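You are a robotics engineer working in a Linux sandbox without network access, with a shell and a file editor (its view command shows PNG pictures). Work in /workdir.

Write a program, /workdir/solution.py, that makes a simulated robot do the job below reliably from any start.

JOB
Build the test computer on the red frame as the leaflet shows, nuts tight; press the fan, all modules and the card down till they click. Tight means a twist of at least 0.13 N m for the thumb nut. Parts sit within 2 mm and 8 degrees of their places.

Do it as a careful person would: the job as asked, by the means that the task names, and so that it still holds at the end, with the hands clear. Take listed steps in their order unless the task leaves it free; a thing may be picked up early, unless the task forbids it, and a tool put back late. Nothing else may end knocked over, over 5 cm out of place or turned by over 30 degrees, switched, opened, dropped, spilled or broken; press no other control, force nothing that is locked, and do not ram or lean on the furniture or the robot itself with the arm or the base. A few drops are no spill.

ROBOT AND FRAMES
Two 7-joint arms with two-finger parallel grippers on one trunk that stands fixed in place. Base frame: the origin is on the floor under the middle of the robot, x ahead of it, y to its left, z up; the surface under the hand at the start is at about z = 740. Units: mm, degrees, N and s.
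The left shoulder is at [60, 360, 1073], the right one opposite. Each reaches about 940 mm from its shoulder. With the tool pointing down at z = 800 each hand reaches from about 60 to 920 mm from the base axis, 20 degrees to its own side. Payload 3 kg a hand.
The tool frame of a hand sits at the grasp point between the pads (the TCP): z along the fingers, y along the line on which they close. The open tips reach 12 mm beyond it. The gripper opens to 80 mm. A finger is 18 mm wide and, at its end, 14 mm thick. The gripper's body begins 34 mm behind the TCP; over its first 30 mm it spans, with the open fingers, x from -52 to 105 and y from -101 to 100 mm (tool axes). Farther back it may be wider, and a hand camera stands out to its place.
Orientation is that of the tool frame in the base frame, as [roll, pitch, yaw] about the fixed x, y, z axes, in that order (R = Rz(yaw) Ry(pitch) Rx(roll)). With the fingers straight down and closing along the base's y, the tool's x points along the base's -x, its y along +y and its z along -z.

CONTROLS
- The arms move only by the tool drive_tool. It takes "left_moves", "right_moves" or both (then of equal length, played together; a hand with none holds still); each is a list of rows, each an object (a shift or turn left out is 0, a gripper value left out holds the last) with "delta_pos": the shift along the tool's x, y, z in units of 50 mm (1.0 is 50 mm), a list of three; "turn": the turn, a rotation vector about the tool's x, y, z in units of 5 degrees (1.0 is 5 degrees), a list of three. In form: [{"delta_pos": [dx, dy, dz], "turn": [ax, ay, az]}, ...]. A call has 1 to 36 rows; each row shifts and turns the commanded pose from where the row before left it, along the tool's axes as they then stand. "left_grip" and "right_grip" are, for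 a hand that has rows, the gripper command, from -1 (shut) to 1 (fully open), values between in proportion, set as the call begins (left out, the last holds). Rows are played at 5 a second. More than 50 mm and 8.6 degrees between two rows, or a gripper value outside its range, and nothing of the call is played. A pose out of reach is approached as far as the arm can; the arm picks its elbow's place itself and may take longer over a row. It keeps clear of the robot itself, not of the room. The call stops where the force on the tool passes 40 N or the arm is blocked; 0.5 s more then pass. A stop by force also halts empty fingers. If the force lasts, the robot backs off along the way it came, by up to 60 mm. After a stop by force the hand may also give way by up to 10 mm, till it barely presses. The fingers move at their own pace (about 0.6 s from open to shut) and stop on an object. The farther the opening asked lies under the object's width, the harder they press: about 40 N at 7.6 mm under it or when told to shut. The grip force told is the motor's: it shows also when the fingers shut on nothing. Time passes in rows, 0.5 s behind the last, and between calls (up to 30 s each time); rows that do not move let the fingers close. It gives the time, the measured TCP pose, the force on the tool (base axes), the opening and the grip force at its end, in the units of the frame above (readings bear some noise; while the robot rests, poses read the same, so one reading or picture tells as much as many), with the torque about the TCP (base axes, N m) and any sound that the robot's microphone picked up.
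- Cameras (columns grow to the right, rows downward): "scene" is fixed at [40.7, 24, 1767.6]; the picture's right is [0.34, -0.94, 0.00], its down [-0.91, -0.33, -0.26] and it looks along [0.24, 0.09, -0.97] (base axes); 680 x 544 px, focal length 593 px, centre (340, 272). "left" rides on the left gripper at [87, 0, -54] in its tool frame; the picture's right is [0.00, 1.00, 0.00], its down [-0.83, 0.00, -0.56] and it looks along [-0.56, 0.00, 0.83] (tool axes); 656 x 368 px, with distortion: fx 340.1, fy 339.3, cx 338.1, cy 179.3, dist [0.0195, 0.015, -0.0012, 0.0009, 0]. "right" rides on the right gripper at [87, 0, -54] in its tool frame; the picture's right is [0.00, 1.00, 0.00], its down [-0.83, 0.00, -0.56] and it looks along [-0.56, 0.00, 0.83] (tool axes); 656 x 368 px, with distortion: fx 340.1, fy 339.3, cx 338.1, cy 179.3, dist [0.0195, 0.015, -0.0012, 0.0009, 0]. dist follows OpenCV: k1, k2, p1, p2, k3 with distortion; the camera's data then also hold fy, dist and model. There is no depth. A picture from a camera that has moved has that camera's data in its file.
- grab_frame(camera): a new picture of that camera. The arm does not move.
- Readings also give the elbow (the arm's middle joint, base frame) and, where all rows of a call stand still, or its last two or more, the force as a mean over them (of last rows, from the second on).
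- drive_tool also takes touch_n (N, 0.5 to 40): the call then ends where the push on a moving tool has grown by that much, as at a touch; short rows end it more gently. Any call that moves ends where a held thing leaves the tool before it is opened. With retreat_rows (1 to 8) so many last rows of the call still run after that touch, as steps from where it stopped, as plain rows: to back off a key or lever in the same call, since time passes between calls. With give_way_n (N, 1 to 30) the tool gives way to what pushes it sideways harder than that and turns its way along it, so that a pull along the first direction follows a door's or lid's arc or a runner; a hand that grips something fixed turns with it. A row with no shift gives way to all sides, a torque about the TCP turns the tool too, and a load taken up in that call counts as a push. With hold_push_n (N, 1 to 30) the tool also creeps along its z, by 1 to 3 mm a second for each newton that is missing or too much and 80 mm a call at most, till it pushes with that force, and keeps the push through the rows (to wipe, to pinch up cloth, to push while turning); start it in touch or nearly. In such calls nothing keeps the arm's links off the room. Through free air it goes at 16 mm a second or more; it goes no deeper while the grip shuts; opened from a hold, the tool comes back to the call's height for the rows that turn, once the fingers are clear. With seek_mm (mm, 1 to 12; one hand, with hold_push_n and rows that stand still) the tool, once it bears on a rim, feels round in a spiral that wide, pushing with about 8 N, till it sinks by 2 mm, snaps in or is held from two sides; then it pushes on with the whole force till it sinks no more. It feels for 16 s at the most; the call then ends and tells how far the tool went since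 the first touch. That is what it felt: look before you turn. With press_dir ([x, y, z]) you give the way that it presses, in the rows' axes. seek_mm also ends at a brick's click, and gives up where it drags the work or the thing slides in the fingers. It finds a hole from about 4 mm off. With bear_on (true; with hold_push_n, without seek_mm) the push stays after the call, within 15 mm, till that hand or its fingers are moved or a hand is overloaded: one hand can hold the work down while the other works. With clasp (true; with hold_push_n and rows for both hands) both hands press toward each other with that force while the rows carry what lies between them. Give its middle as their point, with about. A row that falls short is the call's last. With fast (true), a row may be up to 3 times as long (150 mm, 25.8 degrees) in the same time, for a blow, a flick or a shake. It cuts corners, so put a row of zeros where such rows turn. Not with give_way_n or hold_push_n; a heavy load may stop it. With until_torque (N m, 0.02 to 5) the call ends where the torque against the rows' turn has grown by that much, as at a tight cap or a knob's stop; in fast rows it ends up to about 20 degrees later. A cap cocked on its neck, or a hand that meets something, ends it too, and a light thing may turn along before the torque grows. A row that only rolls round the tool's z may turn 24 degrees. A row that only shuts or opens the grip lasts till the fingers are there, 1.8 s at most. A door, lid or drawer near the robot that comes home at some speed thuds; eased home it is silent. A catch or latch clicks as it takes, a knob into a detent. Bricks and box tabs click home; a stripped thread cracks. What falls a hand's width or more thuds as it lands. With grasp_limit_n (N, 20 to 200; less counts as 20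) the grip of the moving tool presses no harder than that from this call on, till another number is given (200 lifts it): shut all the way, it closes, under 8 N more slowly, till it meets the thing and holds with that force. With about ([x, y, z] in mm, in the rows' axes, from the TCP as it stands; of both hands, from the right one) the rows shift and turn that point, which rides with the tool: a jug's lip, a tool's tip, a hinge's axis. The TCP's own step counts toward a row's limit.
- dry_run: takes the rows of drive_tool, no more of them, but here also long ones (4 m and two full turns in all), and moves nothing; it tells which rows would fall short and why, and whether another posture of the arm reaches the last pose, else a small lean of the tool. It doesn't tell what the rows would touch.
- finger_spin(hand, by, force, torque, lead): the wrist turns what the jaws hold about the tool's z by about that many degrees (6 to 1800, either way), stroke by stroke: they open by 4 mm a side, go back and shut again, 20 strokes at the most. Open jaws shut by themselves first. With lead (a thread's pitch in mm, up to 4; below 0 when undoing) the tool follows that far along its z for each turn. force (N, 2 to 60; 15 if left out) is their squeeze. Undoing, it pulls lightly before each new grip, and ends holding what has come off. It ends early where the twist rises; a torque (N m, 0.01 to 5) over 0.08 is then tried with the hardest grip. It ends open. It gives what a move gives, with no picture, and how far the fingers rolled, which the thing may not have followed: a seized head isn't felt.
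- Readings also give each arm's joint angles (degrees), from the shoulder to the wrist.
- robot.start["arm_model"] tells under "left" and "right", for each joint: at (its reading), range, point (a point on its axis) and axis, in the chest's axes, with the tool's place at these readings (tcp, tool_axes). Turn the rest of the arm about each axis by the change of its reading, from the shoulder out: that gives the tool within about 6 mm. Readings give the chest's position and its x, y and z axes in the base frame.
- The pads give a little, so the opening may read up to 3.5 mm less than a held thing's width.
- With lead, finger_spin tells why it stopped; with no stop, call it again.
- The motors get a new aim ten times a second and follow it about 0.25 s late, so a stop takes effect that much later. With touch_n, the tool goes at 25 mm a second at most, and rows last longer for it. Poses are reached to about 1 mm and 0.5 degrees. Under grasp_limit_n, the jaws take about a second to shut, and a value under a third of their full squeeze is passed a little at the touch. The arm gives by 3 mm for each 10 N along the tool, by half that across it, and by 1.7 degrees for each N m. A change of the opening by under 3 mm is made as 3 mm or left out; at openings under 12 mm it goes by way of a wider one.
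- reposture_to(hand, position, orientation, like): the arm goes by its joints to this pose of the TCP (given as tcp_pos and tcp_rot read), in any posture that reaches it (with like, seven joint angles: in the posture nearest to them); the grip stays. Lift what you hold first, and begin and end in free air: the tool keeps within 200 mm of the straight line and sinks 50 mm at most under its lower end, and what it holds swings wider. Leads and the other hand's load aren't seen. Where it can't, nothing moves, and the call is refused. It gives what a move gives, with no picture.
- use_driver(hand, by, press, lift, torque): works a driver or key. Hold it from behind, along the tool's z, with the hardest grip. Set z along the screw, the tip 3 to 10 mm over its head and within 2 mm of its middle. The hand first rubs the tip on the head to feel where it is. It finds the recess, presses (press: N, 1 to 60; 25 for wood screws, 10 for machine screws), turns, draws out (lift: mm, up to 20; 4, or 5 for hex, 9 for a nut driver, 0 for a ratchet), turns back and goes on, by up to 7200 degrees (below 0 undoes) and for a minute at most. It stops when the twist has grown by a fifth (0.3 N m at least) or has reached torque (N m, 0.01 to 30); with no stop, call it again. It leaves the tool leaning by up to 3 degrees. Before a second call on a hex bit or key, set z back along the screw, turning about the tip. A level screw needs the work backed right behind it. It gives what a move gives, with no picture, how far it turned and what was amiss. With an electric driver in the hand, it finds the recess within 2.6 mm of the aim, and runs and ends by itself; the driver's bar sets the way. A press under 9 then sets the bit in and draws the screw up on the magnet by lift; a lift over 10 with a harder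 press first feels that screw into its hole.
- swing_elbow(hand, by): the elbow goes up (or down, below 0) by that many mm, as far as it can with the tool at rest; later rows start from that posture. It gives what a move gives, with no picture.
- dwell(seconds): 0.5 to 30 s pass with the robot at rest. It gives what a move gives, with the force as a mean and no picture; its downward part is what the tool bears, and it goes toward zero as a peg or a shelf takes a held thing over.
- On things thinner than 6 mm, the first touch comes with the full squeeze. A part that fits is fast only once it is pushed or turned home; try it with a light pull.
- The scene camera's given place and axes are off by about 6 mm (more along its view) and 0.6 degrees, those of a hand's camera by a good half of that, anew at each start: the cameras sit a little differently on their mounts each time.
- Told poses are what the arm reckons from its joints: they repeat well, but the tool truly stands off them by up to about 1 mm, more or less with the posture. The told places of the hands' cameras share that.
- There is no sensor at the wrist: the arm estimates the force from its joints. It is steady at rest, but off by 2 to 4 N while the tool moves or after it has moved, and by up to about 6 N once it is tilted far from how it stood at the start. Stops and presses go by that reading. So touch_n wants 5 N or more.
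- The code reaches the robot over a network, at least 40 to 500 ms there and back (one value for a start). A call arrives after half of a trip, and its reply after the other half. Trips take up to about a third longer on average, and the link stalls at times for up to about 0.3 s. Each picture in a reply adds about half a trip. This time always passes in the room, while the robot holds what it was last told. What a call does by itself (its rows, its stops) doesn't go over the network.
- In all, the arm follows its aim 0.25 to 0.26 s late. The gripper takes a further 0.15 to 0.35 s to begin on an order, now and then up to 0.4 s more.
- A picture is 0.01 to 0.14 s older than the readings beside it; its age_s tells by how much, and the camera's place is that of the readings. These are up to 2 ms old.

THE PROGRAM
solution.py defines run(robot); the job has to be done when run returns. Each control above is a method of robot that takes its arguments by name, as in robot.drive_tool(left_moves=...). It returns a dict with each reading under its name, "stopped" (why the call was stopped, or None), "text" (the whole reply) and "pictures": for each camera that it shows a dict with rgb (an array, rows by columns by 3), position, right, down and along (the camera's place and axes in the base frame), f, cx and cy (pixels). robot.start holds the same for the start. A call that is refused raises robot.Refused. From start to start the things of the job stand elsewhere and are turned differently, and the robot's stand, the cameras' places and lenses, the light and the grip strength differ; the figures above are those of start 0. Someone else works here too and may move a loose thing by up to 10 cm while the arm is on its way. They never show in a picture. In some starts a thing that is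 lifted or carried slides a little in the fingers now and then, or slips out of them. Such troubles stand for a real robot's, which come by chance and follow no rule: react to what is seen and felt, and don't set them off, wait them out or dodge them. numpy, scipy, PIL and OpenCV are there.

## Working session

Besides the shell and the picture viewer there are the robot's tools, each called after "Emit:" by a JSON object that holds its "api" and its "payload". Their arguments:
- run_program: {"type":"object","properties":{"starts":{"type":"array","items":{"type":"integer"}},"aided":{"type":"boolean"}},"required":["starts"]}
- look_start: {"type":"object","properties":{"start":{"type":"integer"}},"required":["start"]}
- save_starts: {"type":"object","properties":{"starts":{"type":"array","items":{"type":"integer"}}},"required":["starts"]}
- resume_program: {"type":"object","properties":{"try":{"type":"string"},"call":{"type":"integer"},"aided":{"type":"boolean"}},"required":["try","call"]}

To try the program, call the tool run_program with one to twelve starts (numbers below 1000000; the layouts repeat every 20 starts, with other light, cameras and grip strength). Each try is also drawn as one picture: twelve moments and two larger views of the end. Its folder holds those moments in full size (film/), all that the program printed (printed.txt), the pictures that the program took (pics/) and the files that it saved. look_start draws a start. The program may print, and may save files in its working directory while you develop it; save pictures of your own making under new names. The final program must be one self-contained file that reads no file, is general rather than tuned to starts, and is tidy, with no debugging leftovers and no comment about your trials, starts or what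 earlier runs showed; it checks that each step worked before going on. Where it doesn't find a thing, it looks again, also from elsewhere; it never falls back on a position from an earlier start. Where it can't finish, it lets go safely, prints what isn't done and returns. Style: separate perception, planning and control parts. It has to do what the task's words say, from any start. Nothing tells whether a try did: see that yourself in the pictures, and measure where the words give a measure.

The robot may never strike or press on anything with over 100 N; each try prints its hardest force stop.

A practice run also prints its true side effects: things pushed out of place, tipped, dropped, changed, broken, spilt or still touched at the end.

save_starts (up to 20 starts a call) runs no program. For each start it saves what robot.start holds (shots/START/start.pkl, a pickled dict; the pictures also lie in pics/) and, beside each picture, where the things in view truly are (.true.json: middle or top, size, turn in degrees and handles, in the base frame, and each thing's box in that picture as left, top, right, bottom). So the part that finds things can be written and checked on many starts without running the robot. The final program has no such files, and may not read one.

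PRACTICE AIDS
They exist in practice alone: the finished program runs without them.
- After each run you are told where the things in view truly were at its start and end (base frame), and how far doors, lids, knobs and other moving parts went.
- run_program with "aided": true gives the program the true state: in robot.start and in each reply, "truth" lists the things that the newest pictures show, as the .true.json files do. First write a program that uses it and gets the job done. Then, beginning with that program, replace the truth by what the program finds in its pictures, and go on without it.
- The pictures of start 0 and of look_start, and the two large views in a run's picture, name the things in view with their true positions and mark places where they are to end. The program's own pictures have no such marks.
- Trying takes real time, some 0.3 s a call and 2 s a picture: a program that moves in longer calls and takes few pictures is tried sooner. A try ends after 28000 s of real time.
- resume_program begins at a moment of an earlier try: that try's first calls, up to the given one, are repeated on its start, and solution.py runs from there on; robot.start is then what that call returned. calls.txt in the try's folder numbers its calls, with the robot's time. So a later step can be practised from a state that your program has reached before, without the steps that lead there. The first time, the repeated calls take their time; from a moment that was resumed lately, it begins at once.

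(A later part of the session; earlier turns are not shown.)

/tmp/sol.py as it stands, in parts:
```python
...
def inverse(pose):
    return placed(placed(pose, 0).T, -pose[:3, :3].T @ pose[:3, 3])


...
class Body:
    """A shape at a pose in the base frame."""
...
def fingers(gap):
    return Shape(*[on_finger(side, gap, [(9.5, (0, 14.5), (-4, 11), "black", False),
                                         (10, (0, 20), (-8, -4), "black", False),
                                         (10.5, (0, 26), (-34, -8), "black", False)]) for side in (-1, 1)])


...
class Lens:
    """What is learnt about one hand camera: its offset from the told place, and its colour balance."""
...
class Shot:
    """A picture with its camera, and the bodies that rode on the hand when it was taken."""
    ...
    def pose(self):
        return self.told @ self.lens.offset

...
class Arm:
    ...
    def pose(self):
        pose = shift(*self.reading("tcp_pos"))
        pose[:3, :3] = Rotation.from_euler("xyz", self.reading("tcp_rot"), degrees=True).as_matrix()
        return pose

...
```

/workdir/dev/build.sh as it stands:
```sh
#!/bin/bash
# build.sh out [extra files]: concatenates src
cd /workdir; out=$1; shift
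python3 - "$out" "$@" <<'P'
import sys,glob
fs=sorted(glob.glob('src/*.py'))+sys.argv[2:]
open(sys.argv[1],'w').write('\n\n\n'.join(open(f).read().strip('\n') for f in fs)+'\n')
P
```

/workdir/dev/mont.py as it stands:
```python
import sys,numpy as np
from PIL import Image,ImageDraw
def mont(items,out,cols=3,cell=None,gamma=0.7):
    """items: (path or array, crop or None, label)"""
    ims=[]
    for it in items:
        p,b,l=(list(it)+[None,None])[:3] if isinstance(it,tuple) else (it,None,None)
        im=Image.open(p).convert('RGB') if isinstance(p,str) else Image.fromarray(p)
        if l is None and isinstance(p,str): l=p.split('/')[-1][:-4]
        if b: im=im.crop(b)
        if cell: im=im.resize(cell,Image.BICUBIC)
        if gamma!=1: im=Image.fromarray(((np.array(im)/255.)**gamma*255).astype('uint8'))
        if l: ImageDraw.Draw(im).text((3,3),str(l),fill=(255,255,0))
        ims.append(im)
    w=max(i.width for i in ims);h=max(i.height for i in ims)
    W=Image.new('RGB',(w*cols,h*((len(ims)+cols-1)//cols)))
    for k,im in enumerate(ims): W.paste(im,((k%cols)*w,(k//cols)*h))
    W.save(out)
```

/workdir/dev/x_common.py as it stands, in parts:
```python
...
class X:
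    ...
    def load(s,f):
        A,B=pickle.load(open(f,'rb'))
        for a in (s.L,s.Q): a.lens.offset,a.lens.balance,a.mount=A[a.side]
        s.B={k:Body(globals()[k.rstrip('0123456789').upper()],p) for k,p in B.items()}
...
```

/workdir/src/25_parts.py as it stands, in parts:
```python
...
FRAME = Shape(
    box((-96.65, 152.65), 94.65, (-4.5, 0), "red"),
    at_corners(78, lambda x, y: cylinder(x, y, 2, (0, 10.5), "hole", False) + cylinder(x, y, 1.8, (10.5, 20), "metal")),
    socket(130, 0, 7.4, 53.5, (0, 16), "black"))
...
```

Emit:
{"api": "run_program", "payload": {"starts": [4,5,6,7,8,9,10,11,12,13,14,16], "aided": true}}

```text
start 4: the program ran to its end; ended at 29 s after 16 calls; force stops 0; side effects: none; picture: runs/015_start4/film.png
truly, at the start (base frame, mm): nylon spacer middle [447.0, 410.0, 754.0], turned 28.0 degrees; nylon spacer middle [459.0, 128.0, 754.0], turned -168.0 degrees; nylon spacer middle [430.0, 157.0, 754.0], turned -119.0 degrees; nylon spacer middle [693.0, 283.0, 754.0], turned -137.0 degrees; blue main board middle [696.0, 480.0, 765.0], turned 89.0 degrees; processor middle [441.0, 460.0, 757.0], turned -85.0 degrees; alloy heat sink middle [375.0, 374.0, 762.0], turned -23.0 degrees; test drive middle [616.0, -132.0, 783.0], turned -90.0 degrees; clock cell middle [566.0, -175.0, 758.0], turned 0.0 degrees; thumb nut middle [583.0, 382.0, 757.0], turned 26.0 degrees; thumb nut middle [448.0, 37.0, 755.0], turned 167.0 degrees; thumb nut middle [708.0, 55.0, 747.0], turned -75.0 degrees; thumb nut middle [373.0, 90.0, 747.0], turned 67.0 degrees; cooler fan middle [512.0, -214.0, 753.0], turned 14.0 degrees; green memory module middle [611.0, -30.0, 764.0], turned 0.0 degrees; green memory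 module middle [611.0, -76.0, 764.0], turned 0.0 degrees
truly, at the end (base frame, mm): nylon spacer middle [447.0, 410.0, 754.0], turned 28.0 degrees; nylon spacer middle [459.0, 128.0, 754.0], turned -168.0 degrees; nylon spacer middle [430.0, 157.0, 754.0], turned -119.0 degrees; nylon spacer middle [693.0, 283.0, 754.0], turned -137.0 degrees; blue main board middle [696.0, 480.0, 765.0], turned 89.0 degrees; processor middle [441.0, 460.0, 757.0], turned -85.0 degrees; alloy heat sink middle [375.0, 374.0, 762.0], turned -23.0 degrees; test drive middle [616.0, -132.0, 783.0], turned -90.0 degrees; clock cell middle [566.0, -175.0, 758.0], turned 0.0 degrees; thumb nut middle [583.0, 382.0, 757.0], turned 26.0 degrees; thumb nut middle [448.0, 37.0, 755.0], turned 167.0 degrees; thumb nut middle [708.0, 55.0, 747.0], turned -75.0 degrees; thumb nut middle [373.0, 90.0, 747.0], turned 67.0 degrees; cooler fan middle [512.0, -214.0, 753.0], turned 14.0 degrees; green memory module middle [611.0, -30.0, 764.0], turned 0.0 degrees; green memory module middle [611.0, -76.0, 764.0], turned 0.0 degrees

start 5: the program ran to its end; ended at 23 s after 16 calls; force stops 0; side effects: none; picture: runs/015_start5/film.png
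truly, at the start (base frame, mm): nylon spacer middle [399.0, 122.0, 754.0], turned -44.0 degrees; nylon spacer middle [338.0, 243.0, 754.0], turned 6.0 degrees; nylon spacer middle [353.0, 191.0, 754.0], turned -54.0 degrees; nylon spacer middle [339.0, -88.0, 754.0], turned 141.0 degrees; blue main board middle [483.0, 388.0, 772.0], turned -14.0 degrees; processor middle [391.0, 410.0, 758.0], turned -85.0 degrees; alloy heat sink middle [325.0, 81.0, 762.0], turned 28.0 degrees; test drive middle [566.0, -182.0, 783.0], turned -90.0 degrees; clock cell middle [516.0, -225.0, 758.0], turned 0.0 degrees; thumb nut middle [352.0, -212.0, 755.0], turned 94.0 degrees; thumb nut middle [398.0, -26.0, 755.0], turned 109.0 degrees; thumb nut middle [486.0, -161.0, 755.0], turned 164.0 degrees; thumb nut middle [323.0, -245.0, 749.0], turned -94.0 degrees; cooler fan middle [406.0, -214.0, 755.0], turned 97.0 degrees; green memory module middle [561.0, -80.0, 764.0], turned 0.0 degrees; green memory module middle [561.0, -126.0, 764.0], turned 0.0 degrees
truly, at the end (base frame, mm): nylon spacer middle [399.0, 122.0, 754.0], turned -44.0 degrees; nylon spacer middle [338.0, 243.0, 754.0], turned 6.0 degrees; nylon spacer middle [353.0, 191.0, 754.0], turned -54.0 degrees; nylon spacer middle [339.0, -88.0, 754.0], turned 141.0 degrees; blue main board middle [483.0, 388.0, 772.0], turned -14.0 degrees; processor middle [391.0, 410.0, 758.0], turned -85.0 degrees; alloy heat sink middle [325.0, 81.0, 762.0], turned 28.0 degrees; test drive middle [566.0, -182.0, 783.0], turned -90.0 degrees; clock cell middle [516.0, -225.0, 758.0], turned 0.0 degrees; thumb nut middle [352.0, -212.0, 755.0], turned 94.0 degrees; thumb nut middle [398.0, -26.0, 755.0], turned 109.0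 degrees; thumb nut middle [486.0, -161.0, 755.0], turned 164.0 degrees; thumb nut middle [323.0, -245.0, 749.0], turned -94.0 degrees; cooler fan middle [406.0, -214.0, 755.0], turned 97.0 degrees; green memory module middle [561.0, -80.0, 764.0], turned 0.0 degrees; green memory module middle [561.0, -126.0, 764.0], turned 0.0 degrees

start 6: the program ran to its end; ended at 24 s after 16 calls; force stops 0; side effects: none; picture: runs/015_start6/film.png
truly, at the start (base frame, mm): nylon spacer middle [422.0, 153.0, 754.0], turned 45.0 degrees; nylon spacer middle [450.0, 383.0, 746.0], turned -5.0 degrees; nylon spacer middle [322.0, 216.0, 746.0], turned -70.0 degrees; nylon spacer middle [401.0, -111.0, 754.0], turned 40.0 degrees; blue main board middle [549.0, 252.0, 770.0], turned -90.0 degrees; processor middle [391.0, 310.0, 757.0], turned -85.0 degrees; alloy heat sink middle [355.0, 85.0, 763.0], turned 25.0 degrees; test drive middle [566.0, -282.0, 783.0], turned -90.0 degrees; clock cell middle [516.0, -325.0, 758.0], turned 0.0 degrees; thumb nut middle [322.0, -294.0, 749.0], turned -103.0 degrees; thumb nut middle [323.0, -48.0, 747.0], turned -51.0 degrees; thumb nut middle [381.0, 168.0, 755.0], turned 143.0 degrees; thumb nut middle [352.0, -135.0, 755.0], turned -147.0 degrees; cooler fan middle [637.0, -345.0, 757.0], turned -5.0 degrees; green memory module middle [561.0, -180.0, 764.0], turned 0.0 degrees; green memory module middle [561.0, -226.0, 764.0], turned 0.0 degrees
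truly, at the end (base frame, mm): nylon spacer middle [422.0, 153.0, 754.0], turned 45.0 degrees; nylon spacer middle [450.0, 383.0, 746.0], turned -5.0 degrees; nylon spacer middle [322.0, 216.0, 746.0], turned -70.0 degrees; nylon spacer middle [401.0, -111.0, 754.0], turned 40.0 degrees; blue main board middle [549.0, 252.0, 770.0], turned -90.0 degrees; processor middle [391.0, 310.0, 757.0], turned -85.0 degrees; alloy heat sink middle [355.0, 85.0, 763.0], turned 25.0 degrees; test drive middle [566.0, -282.0, 783.0], turned -90.0 degrees; clock cell middle [516.0, -325.0, 758.0], turned 0.0 degrees; thumb nut middle [322.0, -294.0, 749.0], turned -103.0 degrees; thumb nut middle [323.0, -48.0, 747.0], turned -51.0 degrees; thumb nut middle [381.0, 168.0, 755.0], turned 143.0 degrees; thumb nut middle [352.0, -135.0, 755.0], turned -147.0 degrees; cooler fan middle [637.0, -345.0, 757.0], turned -5.0 degrees; green memory module middle [561.0, -180.0, 764.0], turned 0.0 degrees; green memory module middle [561.0, -226.0, 764.0], turned 0.0 degrees

start 7: the program ran to its end; ended at 22 s after 16 calls; force stops 0; side effects: none; picture: runs/015_start7/film.png
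truly, at the start (base frame, mm): nylon spacer middle [340.0, -105.0, 754.0], turned 21.0 degrees; nylon spacer middle [261.0, -132.0, 754.0], turned 140.0 degrees; nylon spacer middle [222.0, -123.0, 746.0], turned 2.0 degrees; nylon spacer middle [268.0, 163.0, 754.0], turned -91.0 degrees; blue main board middle [425.0, 366.0, 769.0], turned -93.0 degrees; processor middle [291.0, 360.0, 757.0], turned -85.0 degrees; alloy heat sink middle [283.0, 245.0, 763.0], turned 2.0 degrees; test drive middle [466.0, -232.0, 783.0], turned -90.0 degrees; clock cell middle [416.0, -275.0, 758.0], turned 0.0 degrees; thumb nut middle [566.0, -20.0, 749.0], turned 102.0 degrees; thumb nut middle [224.0, 32.0, 747.0], turned -38.0 degrees; thumb nut middle [248.0, -257.0, 755.0], turned -95.0 degrees; thumb nut middle [561.0, -313.0, 747.0], turned 158.0 degrees; cooler fan middle [321.0, -266.0, 755.0], turned -86.0 degrees; green memory module middle [461.0, -130.0, 764.0], turned 0.0 degrees; green memory module middle [461.0, -176.0, 764.0], turned 0.0 degrees
truly, at the end (base frame, mm): nylon spacer middle [340.0, -105.0, 754.0], turned 21.0 degrees; nylon spacer middle [261.0, -132.0, 754.0], turned 140.0 degrees; nylon spacer middle [222.0, -123.0, 746.0], turned 2.0 degrees; nylon spacer middle [268.0, 163.0, 754.0], turned -91.0 degrees; blue main board middle [425.0, 366.0, 769.0], turned -93.0 degrees; processor middle [291.0, 360.0, 757.0], turned -85.0 degrees; alloy heat sink middle [283.0, 245.0, 763.0], turned 2.0 degrees; test drive middle [466.0, -232.0, 783.0], turned -90.0 degrees; clock cell middle [416.0, -275.0, 758.0], turned 0.0 degrees; thumb nut middle [566.0, -20.0, 749.0], turned 102.0 degrees; thumb nut middle [224.0, 32.0, 747.0], turned -38.0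 degrees; thumb nut middle [248.0, -257.0, 755.0], turned -95.0 degrees; thumb nut middle [561.0, -313.0, 747.0], turned 158.0 degrees; cooler fan middle [321.0, -266.0, 755.0], turned -86.0 degrees; green memory module middle [461.0, -130.0, 764.0], turned 0.0 degrees; green memory module middle [461.0, -176.0, 764.0], turned 0.0 degrees

start 8: the program ran to its end; ended at 27 s after 16 calls; force stops 0; side effects: none; picture: runs/015_start8/film.png
truly, at the start (base frame, mm): nylon spacer middle [280.0, 4.0, 746.0], turned -22.0 degrees; nylon spacer middle [361.0, -29.0, 754.0], turned 167.0 degrees; nylon spacer middle [395.0, 209.0, 754.0], turned -156.0 degrees; nylon spacer middle [287.0, 247.0, 754.0], turned 68.0 degrees; blue main board middle [513.0, 275.0, 770.0], turned 176.0 degrees; processor middle [341.0, 310.0, 757.0], turned -85.0 degrees; alloy heat sink middle [346.0, 222.0, 763.0], turned -93.0 degrees; test drive middle [516.0, -282.0, 783.0], turned -90.0 degrees; clock cell middle [466.0, -325.0, 758.0], turned 0.0 degrees; thumb nut middle [354.0, 21.0, 755.0], turned -157.0 degrees; thumb nut middle [273.0, 67.0, 749.0], turned 94.0 degrees; thumb nut middle [289.0, -348.0, 755.0], turned -16.0 degrees; thumb nut middle [465.0, -371.0, 749.0], turned 7.0 degrees; cooler fan middle [371.0, -316.0, 755.0], turned -86.0 degrees; green memory module middle [511.0, -180.0, 764.0], turned 0.0 degrees; green memory module middle [511.0, -226.0, 764.0], turned 0.0 degrees
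truly, at the end (base frame, mm): nylon spacer middle [280.0, 4.0, 746.0], turned -22.0 degrees; nylon spacer middle [361.0, -29.0, 754.0], turned 167.0 degrees; nylon spacer middle [395.0, 209.0, 754.0], turned -156.0 degrees; nylon spacer middle [287.0, 247.0, 754.0], turned 68.0 degrees; blue main board middle [513.0, 275.0, 770.0], turned 176.0 degrees; processor middle [341.0, 310.0, 757.0], turned -85.0 degrees; alloy heat sink middle [346.0, 222.0, 763.0], turned -93.0 degrees; test drive middle [516.0, -282.0, 783.0], turned -90.0 degrees; clock cell middle [466.0, -325.0, 758.0], turned 0.0 degrees; thumb nut middle [354.0, 21.0, 755.0], turned -157.0 degrees; thumb nut middle [273.0, 67.0, 749.0], turned 94.0 degrees; thumb nut middle [289.0, -348.0, 755.0], turned -16.0 degrees; thumb nut middle [465.0, -371.0, 749.0], turned 7.0 degrees; cooler fan middle [371.0, -316.0, 755.0], turned -86.0 degrees; green memory module middle [511.0, -180.0, 764.0], turned 0.0 degrees; green memory module middle [511.0, -226.0, 764.0], turned 0.0 degrees

start 9: the program ran to its end; ended at 27 s after 16 calls; force stops 0; side effects: none; picture: runs/015_start9/film.png
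truly, at the start (base frame, mm): nylon spacer middle [488.0, 124.0, 754.0], turned 25.0 degrees; nylon spacer middle [503.0, 179.0, 754.0], turned -178.0 degrees; nylon spacer middle [421.0, -20.0, 746.0], turned 38.0 degrees; nylon spacer middle [428.0, 66.0, 746.0], turned 126.0 degrees; blue main board middle [705.0, 448.0, 765.0], turned 94.0 degrees; processor middle [491.0, 410.0, 757.0], turned -85.0 degrees; alloy heat sink middle [565.0, 411.0, 763.0], turned -104.0 degrees; test drive middle [666.0, -182.0, 783.0], turned -90.0 degrees; clock cell middle [616.0, -225.0, 758.0], turned 0.0 degrees; thumb nut middle [421.0, 174.0, 749.0], turned -134.0 degrees; thumb nut middle [535.0, 255.0, 755.0], turned -24.0 degrees; thumb nut middle [493.0, 252.0, 755.0], turned 62.0 degrees; thumb nut middle [505.0, -241.0, 755.0], turned -83.0 degrees; cooler fan middle [429.0, -250.0, 754.0], turned -13.0 degrees; green memory module middle [661.0, -80.0, 764.0], turned 0.0 degrees; green memory module middle [661.0, -126.0, 764.0], turned 0.0 degrees
truly, at the end (base frame, mm): nylon spacer middle [488.0, 124.0, 754.0], turned 25.0 degrees; nylon spacer middle [503.0, 179.0, 754.0], turned -178.0 degrees; nylon spacer middle [421.0, -20.0, 746.0], turned 38.0 degrees; nylon spacer middle [428.0, 66.0, 746.0], turned 126.0 degrees; blue main board middle [705.0, 448.0, 765.0], turned 94.0 degrees; processor middle [491.0, 410.0, 757.0], turned -85.0 degrees; alloy heat sink middle [565.0, 411.0, 763.0], turned -104.0 degrees; test drive middle [666.0, -182.0, 783.0], turned -90.0 degrees; clock cell middle [616.0, -225.0, 758.0], turned 0.0 degrees; thumb nut middle [421.0, 174.0, 749.0], turned -134.0 degrees; thumb nut middle [535.0, 255.0, 755.0], turned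 -24.0 degrees; thumb nut middle [493.0, 252.0, 755.0], turned 62.0 degrees; thumb nut middle [505.0, -241.0, 755.0], turned -83.0 degrees; cooler fan middle [429.0, -250.0, 754.0], turned -13.0 degrees; green memory module middle [661.0, -80.0, 764.0], turned 0.0 degrees; green memory module middle [661.0, -126.0, 764.0], turned 0.0 degrees

start 10: the program ran to its end; ended at 22 s after 16 calls; force stops 0; side effects: none; picture: runs/015_start10/film.png
truly, at the start (base frame, mm): nylon spacer middle [360.0, -84.0, 754.0], turned 140.0 degrees; nylon spacer middle [274.0, -83.0, 746.0], turned 43.0 degrees; nylon spacer middle [298.0, -21.0, 754.0], turned -115.0 degrees; nylon spacer middle [270.0, 111.0, 746.0], turned 19.0 degrees; blue main board middle [498.0, 304.0, 770.0], turned 93.0 degrees; processor middle [341.0, 310.0, 757.0], turned -85.0 degrees; alloy heat sink middle [346.0, 222.0, 763.0], turned -93.0 degrees; test drive middle [516.0, -282.0, 783.0], turned -90.0 degrees; clock cell middle [466.0, -325.0, 758.0], turned 0.0 degrees; thumb nut middle [274.0, -135.0, 747.0], turned 92.0 degrees; thumb nut middle [291.0, 257.0, 755.0], turned 77.0 degrees; thumb nut middle [368.0, -215.0, 755.0], turned -74.0 degrees; thumb nut middle [328.0, 93.0, 755.0], turned 59.0 degrees; cooler fan middle [337.0, -365.0, 753.0], turned -15.0 degrees; green memory module middle [511.0, -180.0, 764.0], turned 0.0 degrees; green memory module middle [511.0, -226.0, 764.0], turned 0.0 degrees
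truly, at the end (base frame, mm): nylon spacer middle [360.0, -84.0, 754.0], turned 140.0 degrees; nylon spacer middle [274.0, -83.0, 746.0], turned 43.0 degrees; nylon spacer middle [298.0, -21.0, 754.0], turned -115.0 degrees; nylon spacer middle [270.0, 111.0, 746.0], turned 19.0 degrees; blue main board middle [498.0, 304.0, 770.0], turned 93.0 degrees; processor middle [341.0, 310.0, 757.0], turned -85.0 degrees; alloy heat sink middle [346.0, 222.0, 763.0], turned -93.0 degrees; test drive middle [516.0, -282.0, 783.0], turned -90.0 degrees; clock cell middle [466.0, -325.0, 758.0], turned 0.0 degrees; thumb nut middle [274.0, -135.0, 747.0], turned 92.0 degrees; thumb nut middle [291.0, 257.0, 755.0], turned 77.0 degrees; thumb nut middle [368.0, -215.0, 755.0], turned -74.0 degrees; thumb nut middle [328.0, 93.0, 755.0], turned 59.0 degrees; cooler fan middle [337.0, -365.0, 753.0], turned -15.0 degrees; green memory module middle [511.0, -180.0, 764.0], turned 0.0 degrees; green memory module middle [511.0, -226.0, 764.0], turned 0.0 degrees

start 11: the program ran to its end; ended at 21 s after 16 calls; force stops 0; side effects: none; picture: runs/015_start11/film.png
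truly, at the start (base frame, mm): nylon spacer middle [354.0, 184.0, 754.0], turned -78.0 degrees; nylon spacer middle [448.0, 304.0, 754.0], turned 39.0 degrees; nylon spacer middle [482.0, 303.0, 754.0], turned -16.0 degrees; nylon spacer middle [287.0, -23.0, 754.0], turned 52.0 degrees; blue main board middle [494.0, 444.0, 770.0], turned -178.0 degrees; processor middle [341.0, 460.0, 757.0], turned -85.0 degrees; alloy heat sink middle [295.0, 103.0, 763.0], turned -140.0 degrees; test drive middle [516.0, -132.0, 783.0], turned -90.0 degrees; clock cell middle [466.0, -175.0, 758.0], turned 0.0 degrees; thumb nut middle [268.0, -210.0, 749.0], turned -57.0 degrees; thumb nut middle [409.0, -115.0, 755.0], turned -177.0 degrees; thumb nut middle [296.0, 16.0, 755.0], turned -173.0 degrees; thumb nut middle [402.0, -2.0, 755.0], turned 159.0 degrees; cooler fan middle [352.0, -214.0, 753.0], turned -71.0 degrees; green memory module middle [511.0, -30.0, 764.0], turned 0.0 degrees; green memory module middle [511.0, -76.0, 764.0], turned 0.0 degrees
truly, at the end (base frame, mm): nylon spacer middle [354.0, 184.0, 754.0], turned -78.0 degrees; nylon spacer middle [448.0, 304.0, 754.0], turned 39.0 degrees; nylon spacer middle [482.0, 303.0, 754.0], turned -16.0 degrees; nylon spacer middle [287.0, -23.0, 754.0], turned 52.0 degrees; blue main board middle [494.0, 444.0, 770.0], turned -178.0 degrees; processor middle [341.0, 460.0, 757.0], turned -85.0 degrees; alloy heat sink middle [295.0, 103.0, 763.0], turned -140.0 degrees; test drive middle [516.0, -132.0, 783.0], turned -90.0 degrees; clock cell middle [466.0, -175.0, 758.0], turned 0.0 degrees; thumb nut middle [268.0, -210.0, 749.0], turned -57.0 degrees; thumb nut middle [409.0, -115.0, 755.0], turned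 -177.0 degrees; thumb nut middle [296.0, 16.0, 755.0], turned -173.0 degrees; thumb nut middle [402.0, -2.0, 755.0], turned 159.0 degrees; cooler fan middle [352.0, -214.0, 753.0], turned -71.0 degrees; green memory module middle [511.0, -30.0, 764.0], turned 0.0 degrees; green memory module middle [511.0, -76.0, 764.0], turned 0.0 degrees

start 12: the program ran to its end; ended at 27 s after 16 calls; force stops 0; side effects: none; picture: runs/015_start12/film.png
truly, at the start (base frame, mm): nylon spacer middle [303.0, -155.0, 754.0], turned -7.0 degrees; nylon spacer middle [542.0, 28.0, 754.0], turned 2.0 degrees; nylon spacer middle [222.0, 173.0, 746.0], turned 175.0 degrees; nylon spacer middle [434.0, 96.0, 754.0], turned 31.0 degrees; blue main board middle [487.0, 246.0, 770.0], turned 2.0 degrees; processor middle [291.0, 260.0, 757.0], turned -85.0 degrees; alloy heat sink middle [310.0, 188.0, 763.0], turned -7.0 degrees; test drive middle [466.0, -332.0, 783.0], turned -90.0 degrees; clock cell middle [416.0, -375.0, 758.0], turned 0.0 degrees; thumb nut middle [288.0, -189.0, 755.0], turned -163.0 degrees; thumb nut middle [366.0, -290.0, 755.0], turned -178.0 degrees; thumb nut middle [305.0, 86.0, 755.0], turned 148.0 degrees; thumb nut middle [340.0, -202.0, 755.0], turned 116.0 degrees; cooler fan middle [349.0, -349.0, 755.0], turned 169.0 degrees; green memory module middle [461.0, -230.0, 764.0], turned 0.0 degrees; green memory module middle [461.0, -276.0, 764.0], turned 0.0 degrees
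truly, at the end (base frame, mm): nylon spacer middle [303.0, -155.0, 754.0], turned -7.0 degrees; nylon spacer middle [542.0, 28.0, 754.0], turned 2.0 degrees; nylon spacer middle [222.0, 173.0, 746.0], turned 175.0 degrees; nylon spacer middle [434.0, 96.0, 754.0], turned 31.0 degrees; blue main board middle [487.0, 246.0, 770.0], turned 2.0 degrees; processor middle [291.0, 260.0, 757.0], turned -85.0 degrees; alloy heat sink middle [310.0, 188.0, 763.0], turned -7.0 degrees; test drive middle [466.0, -332.0, 783.0], turned -90.0 degrees; clock cell middle [416.0, -375.0, 758.0], turned 0.0 degrees; thumb nut middle [288.0, -189.0, 755.0], turned -163.0 degrees; thumb nut middle [366.0, -290.0, 755.0], turned -178.0 degrees; thumb nut middle [305.0, 86.0, 755.0], turned 148.0 degrees; thumb nut middle [340.0, -202.0, 755.0], turned 116.0 degrees; cooler fan middle [349.0, -349.0, 755.0], turned 169.0 degrees; green memory module middle [461.0, -230.0, 764.0], turned 0.0 degrees; green memory module middle [461.0, -276.0, 764.0], turned 0.0 degrees

start 13: the program ran to its end; ended at 26 s after 16 calls; force stops 0; side effects: none; picture: runs/015_start13/film.png
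truly, at the start (base frame, mm): nylon spacer middle [299.0, -31.0, 754.0], turned -9.0 degrees; nylon spacer middle [544.0, 193.0, 754.0], turned -14.0 degrees; nylon spacer middle [361.0, 21.0, 754.0], turned 122.0 degrees; nylon spacer middle [394.0, 96.0, 754.0], turned -96.0 degrees; blue main board middle [453.0, 340.0, 763.0], turned 84.0 degrees; processor middle [341.0, 260.0, 757.0], turned -85.0 degrees; alloy heat sink middle [306.0, 191.0, 763.0], turned 14.0 degrees; test drive middle [516.0, -332.0, 783.0], turned -90.0 degrees; clock cell middle [466.0, -375.0, 758.0], turned 0.0 degrees; thumb nut middle [291.0, 253.0, 755.0], turned 53.0 degrees; thumb nut middle [293.0, -92.0, 755.0], turned -136.0 degrees; thumb nut middle [421.0, -229.0, 755.0], turned -174.0 degrees; thumb nut middle [339.0, 93.0, 755.0], turned 129.0 degrees; cooler fan middle [404.0, -387.0, 755.0], turned -86.0 degrees; green memory module middle [511.0, -230.0, 764.0], turned 0.0 degrees; green memory module middle [511.0, -276.0, 764.0], turned 0.0 degrees
truly, at the end (base frame, mm): nylon spacer middle [299.0, -31.0, 754.0], turned -9.0 degrees; nylon spacer middle [544.0, 193.0, 754.0], turned -14.0 degrees; nylon spacer middle [361.0, 21.0, 754.0], turned 122.0 degrees; nylon spacer middle [394.0, 96.0, 754.0], turned -96.0 degrees; blue main board middle [453.0, 340.0, 763.0], turned 84.0 degrees; processor middle [341.0, 260.0, 757.0], turned -85.0 degrees; alloy heat sink middle [306.0, 191.0, 763.0], turned 14.0 degrees; test drive middle [516.0, -332.0, 783.0], turned -90.0 degrees; clock cell middle [466.0, -375.0, 758.0], turned 0.0 degrees; thumb nut middle [291.0, 253.0, 755.0], turned 53.0 degrees; thumb nut middle [293.0, -92.0, 755.0], turned -136.0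 degrees; thumb nut middle [421.0, -229.0, 755.0], turned -174.0 degrees; thumb nut middle [339.0, 93.0, 755.0], turned 129.0 degrees; cooler fan middle [404.0, -387.0, 755.0], turned -86.0 degrees; green memory module middle [511.0, -230.0, 764.0], turned 0.0 degrees; green memory module middle [511.0, -276.0, 764.0], turned 0.0 degrees

start 14: the program ran to its end; ended at 23 s after 16 calls; force stops 0; side effects: none; picture: runs/015_start14/film.png
truly, at the start (base frame, mm): nylon spacer middle [354.0, 19.0, 754.0], turned -148.0 degrees; nylon spacer middle [611.0, 75.0, 746.0], turned -175.0 degrees; nylon spacer middle [357.0, -136.0, 754.0], turned -179.0 degrees; nylon spacer middle [350.0, 86.0, 754.0], turned -84.0 degrees; blue main board middle [515.0, 339.0, 770.0], turned 2.0 degrees; processor middle [341.0, 410.0, 757.0], turned -85.0 degrees; alloy heat sink middle [346.0, 322.0, 763.0], turned -93.0 degrees; test drive middle [516.0, -182.0, 783.0], turned -90.0 degrees; clock cell middle [466.0, -225.0, 758.0], turned 0.0 degrees; thumb nut middle [273.0, 37.0, 749.0], turned 92.0 degrees; thumb nut middle [271.0, 179.0, 749.0], turned 94.0 degrees; thumb nut middle [272.0, -262.0, 747.0], turned 81.0 degrees; thumb nut middle [331.0, 224.0, 755.0], turned -83.0 degrees; cooler fan middle [371.0, -216.0, 755.0], turned -86.0 degrees; green memory module middle [511.0, -80.0, 764.0], turned 0.0 degrees; green memory module middle [511.0, -126.0, 764.0], turned 0.0 degrees
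truly, at the end (base frame, mm): nylon spacer middle [354.0, 19.0, 754.0], turned -148.0 degrees; nylon spacer middle [611.0, 75.0, 746.0], turned -175.0 degrees; nylon spacer middle [350.0, 86.0, 754.0], turned -84.0 degrees; blue main board middle [515.0, 339.0, 770.0], turned 2.0 degrees; processor middle [341.0, 410.0, 757.0], turned -85.0 degrees; alloy heat sink middle [346.0, 322.0, 763.0], turned -93.0 degrees; test drive middle [516.0, -182.0, 783.0], turned -90.0 degrees; clock cell middle [466.0, -225.0, 758.0], turned 0.0 degrees; thumb nut middle [273.0, 37.0, 749.0], turned 92.0 degrees; thumb nut middle [271.0, 179.0, 749.0], turned 94.0 degrees; thumb nut middle [272.0, -262.0, 747.0], turned 81.0 degrees; thumb nut middle [331.0, 224.0, 755.0], turned -83.0 degrees; cooler fan middle [371.0, -216.0, 755.0], turned -86.0 degrees; green memory module middle [511.0, -80.0, 764.0], turned 0.0 degrees; green memory module middle [511.0, -126.0, 764.0], turned 0.0 degrees; power module middle [323.0, -138.0, 768.0], turned -90.0 degrees

start 16: the program ran to its end; ended at 22 s after 16 calls; force stops 0; side effects: none; picture: runs/015_start16/film.png
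truly, at the start (base frame, mm): nylon spacer middle [521.0, 289.0, 754.0], turned 115.0 degrees; nylon spacer middle [226.0, 271.0, 746.0], turned 18.0 degrees; nylon spacer middle [325.0, -50.0, 754.0], turned -125.0 degrees; nylon spacer middle [504.0, 256.0, 754.0], turned 105.0 degrees; blue main board middle [485.0, 402.0, 770.0], turned -4.0 degrees; processor middle [291.0, 410.0, 757.0], turned -85.0 degrees; alloy heat sink middle [296.0, 322.0, 763.0], turned -93.0 degrees; test drive middle [466.0, -182.0, 783.0], turned -90.0 degrees; clock cell middle [416.0, -225.0, 758.0], turned 0.0 degrees; thumb nut middle [223.0, 222.0, 749.0], turned 81.0 degrees; thumb nut middle [221.0, 153.0, 747.0], turned 174.0 degrees; thumb nut middle [286.0, 169.0, 755.0], turned 118.0 degrees; thumb nut middle [215.0, -173.0, 749.0], turned 107.0 degrees; cooler fan middle [337.0, -248.0, 755.0], turned 113.0 degrees; green memory module middle [461.0, -80.0, 764.0], turned 0.0 degrees; green memory module middle [461.0, -126.0, 764.0], turned 0.0 degrees
truly, at the end (base frame, mm): nylon spacer middle [521.0, 289.0, 754.0], turned 115.0 degrees; nylon spacer middle [226.0, 271.0, 746.0], turned 18.0 degrees; nylon spacer middle [325.0, -50.0, 754.0], turned -125.0 degrees; nylon spacer middle [504.0, 256.0, 754.0], turned 105.0 degrees; blue main board middle [485.0, 402.0, 770.0], turned -4.0 degrees; processor middle [291.0, 410.0, 757.0], turned -85.0 degrees; alloy heat sink middle [296.0, 322.0, 763.0], turned -93.0 degrees; test drive middle [466.0, -182.0, 783.0], turned -90.0 degrees; clock cell middle [416.0, -225.0, 758.0], turned 0.0 degrees; thumb nut middle [223.0, 222.0, 749.0], turned 81.0 degrees; thumb nut middle [221.0, 153.0, 747.0], turned 174.0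 degrees; thumb nut middle [286.0, 169.0, 755.0], turned 118.0 degrees; thumb nut middle [215.0, -173.0, 749.0], turned 107.0 degrees; cooler fan middle [337.0, -248.0, 755.0], turned 113.0 degrees; green memory module middle [461.0, -80.0, 764.0], turned 0.0 degrees; green memory module middle [461.0, -126.0, 764.0], turned 0.0 degrees
```

```bash
cd /workdir; for d in runs/015*; do echo $d $(grep -h calib $d/log.txt | sed 's/np.float64//g; s/\(0\.[0-9][0-9]\)[0-9]*/\1/g') $(tail -1 $d/log.txt); grep view $d/log.txt | grep -v " 0 0$"; done
```

```text
runs/015_start10 calib ((0.77), (0.84)) [-1.81 -0.22 -4.34 0.29 0.12 0.18] [476.11 27.51 757.29] [0.99 0.94 0.93] calib ((0.73), (0.86)) [ 3.16 0.01 -4.98 0.06 -0.27 -0.34] [474.54 27.19 757.08] [1.2 1.2 1.23] 1798411186.016653 1798411204.4531252 22.1
runs/015_start11 calib ((0.79), (0.82)) [-0.8 3.54 7.47 -0.03 -0.28 -0. ] [475.72 178.2 758.02] [1.09 1.1 1.14] calib ((0.80), (0.81)) [-3.53 3.01 2.18 0.15 0.44 0.09] [475.56 178.37 757.24] [1. 1.05 1.1 ] 1798411185.3323233 1798411203.31449 20.9
runs/015_start12 calib ((0.75), (0.83)) [ 4.17 2.22 -1.73 -0.05 -0.28 0.64] [426.5 -21.71 757.52] [0.89 0.9 0.92] calib ((0.77), (0.81)) [ 2.44 3.08 4.96 -0.15 -0.35 -0.06] [425.66 -22.34 757.14] [1.04 0.99 0.96] 1798411198.6152065 1798411219.8520772 26.8
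runs/015_start13 calib ((0.78), (0.84)) [ 1.55 -0.77 -5.1 0.01 0.05 0.34] [476.41 -22.16 757.76] [0.94 0.96 0.99] calib ((0.73), (0.81)) [-0.3 1.96 7.49 0.18 -0.33 0.02] [474.04 -23.17 757.54] [1.11 1.09 1.08] 1798411211.4416142 1798411231.8496706 25.4
runs/015_start14 calib ((0.73), (0.80)) [ 1.65 -2.5 -1.72 -0.42 -0.11 -0.2 ] [476.47 128.69 759.06] [0.86 0.83 0.84] calib ((0.72), (0.79)) [ 1.34 -1.02 1.28 0.62 0.03 -0.19] [474.57 128.77 756.55] [1. 1.05 1.1 ] 1798411211.8705719 1798411229.8995335 22.3
runs/015_start16 calib ((0.76), (0.80)) [ 2.2 -1.18 2.23 -0.18 0.34 -0.47] [426.37 128.64 758.12] [0.85 0.92 1. ] calib ((0.73), (0.86)) [ 6.86 -0.12 2.98 -0.52 -0.12 0.06] [427.18 126.79 758.2 ] [1.15 1.2 1.28] 1798411211.690182 1798411229.823064 21.5
runs/015_start4 calib ((0.80), (0.86)) [-1.7 -1.01 -6.63 -0.12 -0.07 -0.07] [576.45 177.23 757.94] [1.38 1.44 1.53] calib ((0.72), (0.77)) [-2.23 1.46 3.13 0.35 -0.12 -0. ] [574.38 178.5 756.09] [1.43 1.45 1.48] 1798411198.8805785 1798411219.5298593 28.4
runs/015_start5 calib ((0.78), (0.82)) [-0.67 3.82 1.14 -0.02 -0.06 -0.25] [525.33 127.91 757.71] [1.52 1.47 1.52] calib ((0.72), (0.82)) [-0.43 -1.03 -0.38 0.01 0.05 0.14] [524.87 130.26 756.78] [1.59 1.57 1.63] 1798411185.9346044 1798411204.6937408 22.6
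runs/015_start6 calib ((0.79), (0.82)) [ 0.4 -1.52 -2.91 -0.36 0.19 0.04] [526.5 27.95 757.94] [0.98 0.95 0.92] calib ((0.73), (0.86)) [ 2.66 1.26 -1.79 0.1 0.25 -0.5 ] [525.58 27.49 757.84] [1.33 1.24 1.21] 1798411198.7834508 1798411217.1543486 23.4
runs/015_start7 calib ((0.79), (0.84)) [-1.79 -1.35 1.4 0.09 0.29 -0.06] [425.58 79.34 758.53] [1.04 1.03 0.98] calib ((0.75), (0.77)) [-0.85 -0.48 -2.53 -0.19 -0.06 0.12] [425.58 77.07 757.52] [1.11 1.11 1.11] 1798411197.898026 1798411216.142603 22.3
runs/015_start8 calib ((0.80), (0.85)) [-3.59 2.42 -2.51 0.16 -0.48 0.02] [474.95 28.5 757.61] [0.99 1.02 1. ] calib ((0.75), (0.84)) [-0.38 1.4 3.2 -0.2 0.57 -0.26] [476.59 28.11 758.48] [0.93 0.91 0.9 ] 1798411211.5210454 1798411232.2248766 26.1
runs/015_start9 calib ((0.81), (0.85)) [ 1.46 -1.71 0.3 -0.12 0.01 -0.36] [626.04 128.4 758.17] [0.95 0.97 0.99] calib ((0.75), (0.83)) [ 2.49 2.99 2.49 -0.21 -0.3 -0.2 ] [626.4 129.35 757.7 ] [1.1 1.16 1.24] 1798411186.1682644 1798411206.0421348 26.2
view right [578.95  58.53 748.19] 0 -15
```

```bash
cd /workdir && cat >> dev/tools.py <<'E'
def survey(k):
    """shots, frame, truth of the survey on layout k"""
    P,out,TR=pickle.load(open(glob.glob(f'/workdir/runs/01[45]_start{k}/survey.pkl')[0],'rb'));L={}
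    for side,(o,b,_) in out.items(): L[side]=Lens();L[side].offset,L[side].balance=o,b
    S=[]
    for side,p,m in P:
        s=Shot(p,L[side]);s.tool=s.told@inverse(m);s.riders=[Body(fingers(80),s.tool)];s.side=side;S.append(s)
    T={}
    for t in TR: T[t['name'],tuple(np.round(np.array(t['centre'][:2])/3))]=t
    return S,Body(FRAME,out['left'][2]),list(T.values())
def bright(s): return (np.clip(s.raw*s.lens.balance,0,1)**0.8*255).astype('uint8')
LAYOUTS=[0,1,2,3,4,5,6,7,8,9,10,11,12,13,14,16]
E
cat > /tmp/a.py <<'E'
from tools import *
it=[]
for k in (4,9,12):
    S,F,T=survey(k)
    it+=[(bright(S[i]),None,f'{k}/{i}') for i in (3,2,4)]
mont(it,'/tmp/m1.png',cols=3,gamma=1)
for k in LAYOUTS:
    S,F,T=survey(k)
    print(k,len(T),[(t['name'][-4:],(np.array(t['centre'])-F.pose[:3,3]).round().tolist(),t['yaw'],t['tilt']) for t in T if t['name'] in('network card','clock cell')])
E
cd dev && python3 /dev/stdin < /tmp/a.py
```

```text
Traceback (most recent call last):
ModuleNotFoundError: No module named 'tools'
```

View /tmp/m1.png

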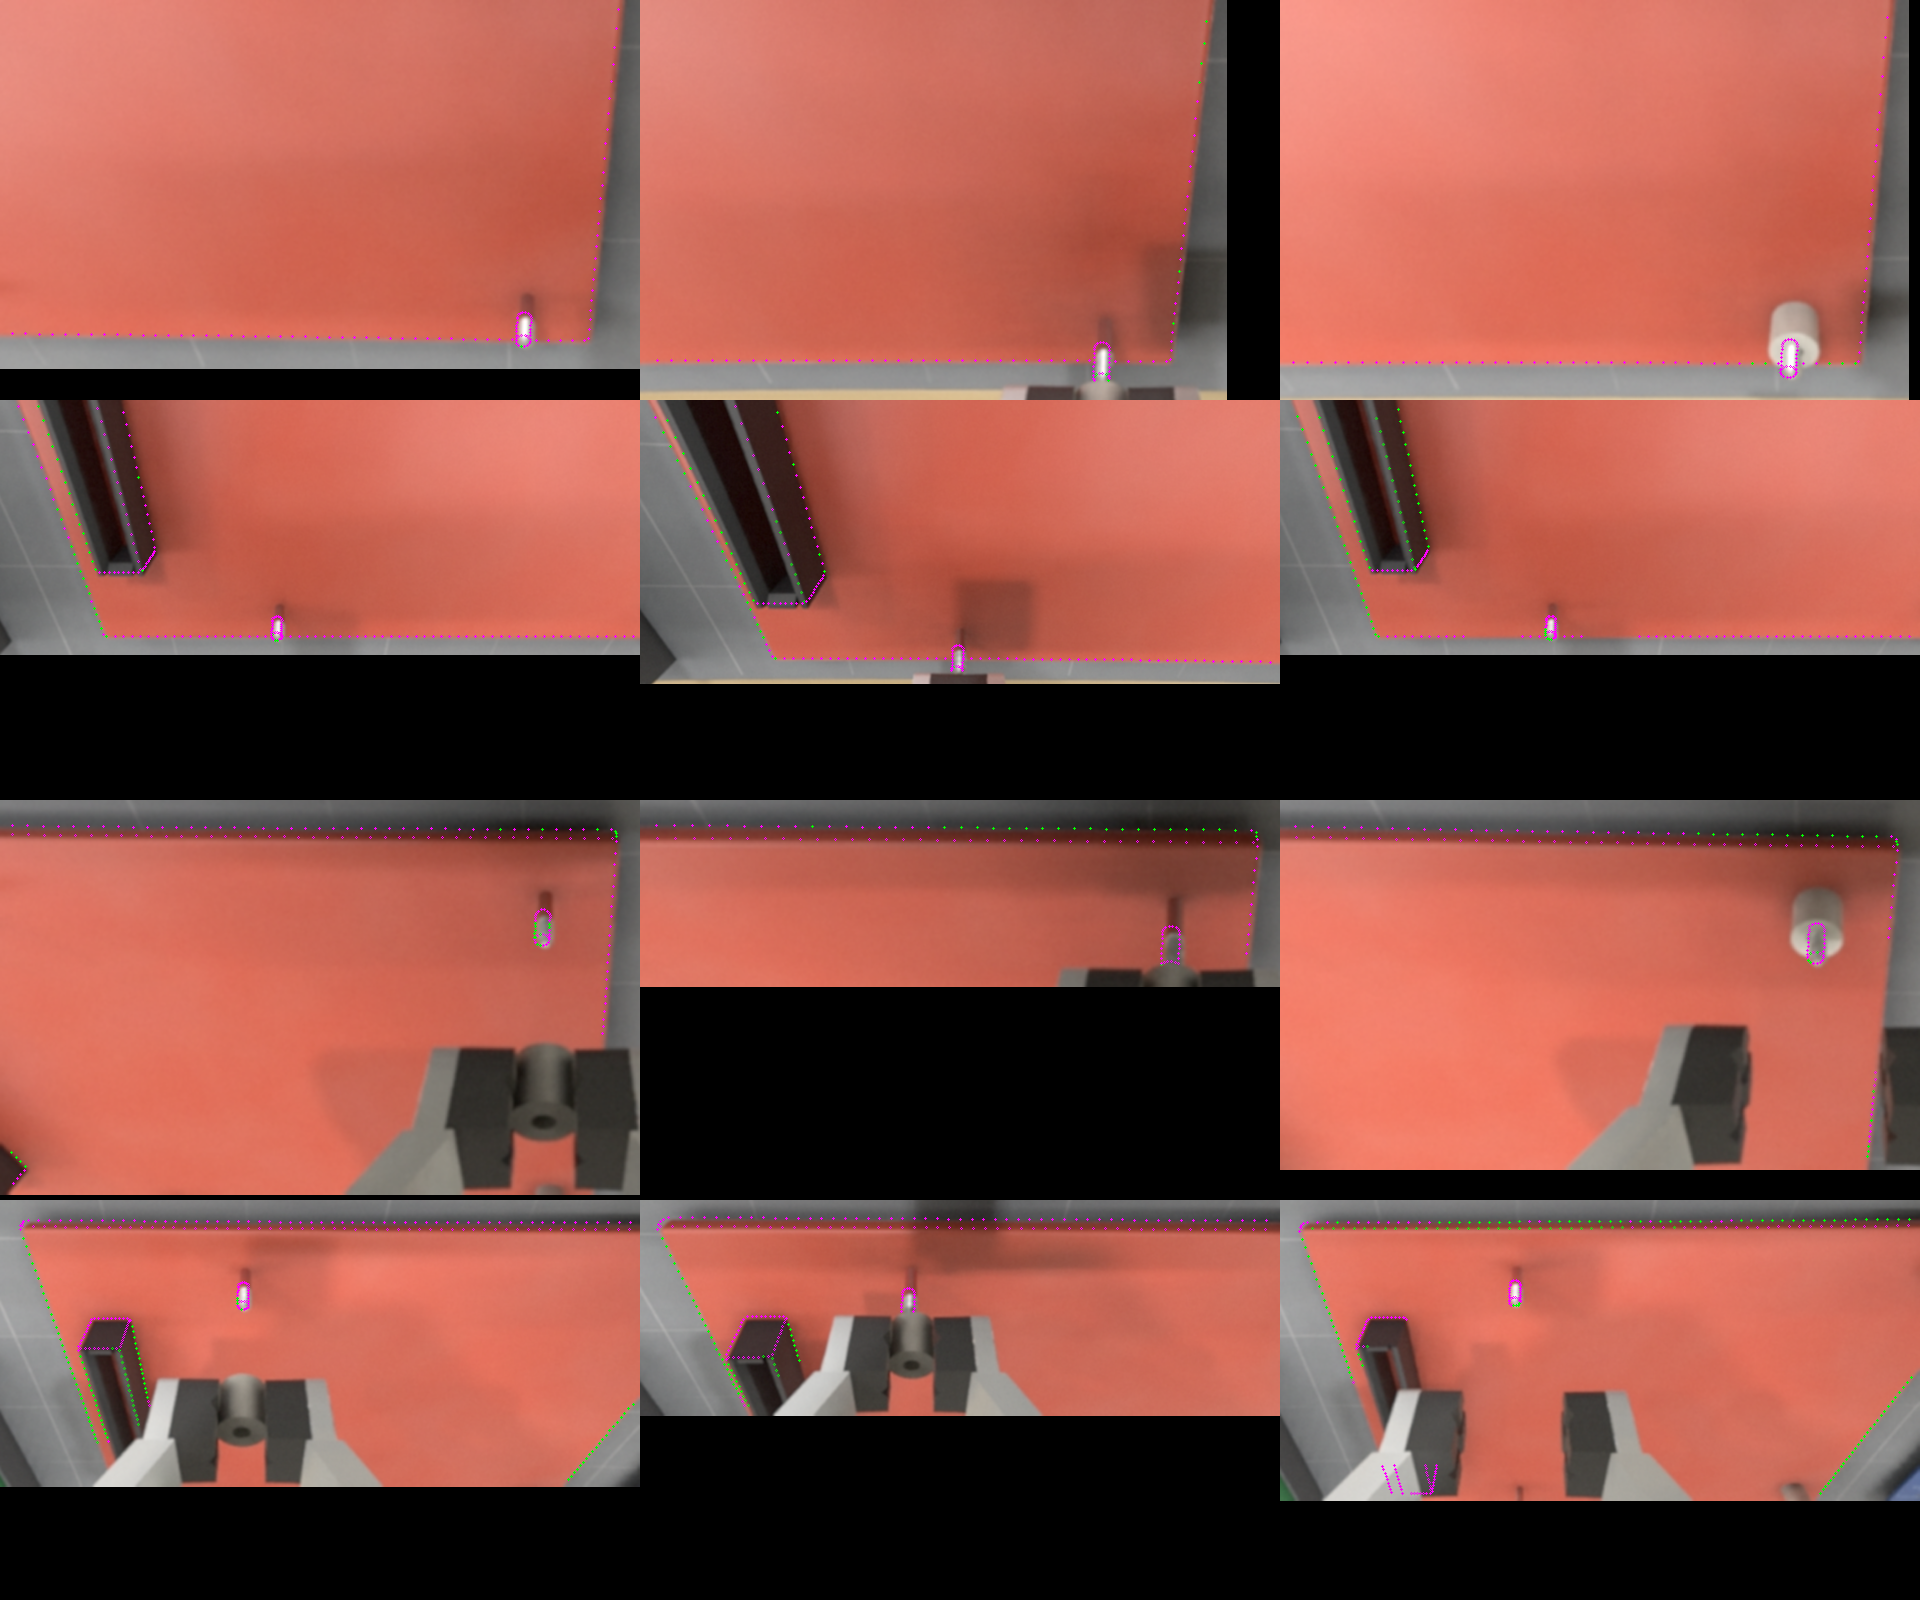

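```bash
cd /workdir && cat > dev/py <<'E'
#!/bin/bash
PYTHONPATH=/workdir/dev exec python3 "$@"
E
chmod +x dev/py; dev/py /tmp/a.py
```

```text
Traceback (most recent call last):
  File "/tmp/a.py", line 1, in <module>
    from tools import *
  File "/workdir/dev/tools.py", line 4, in <module>
    from sol import *
  File "/tmp/sol.py", line 6, in <module>
    import cv2
ModuleNotFoundError: No module named 'cv2'
```

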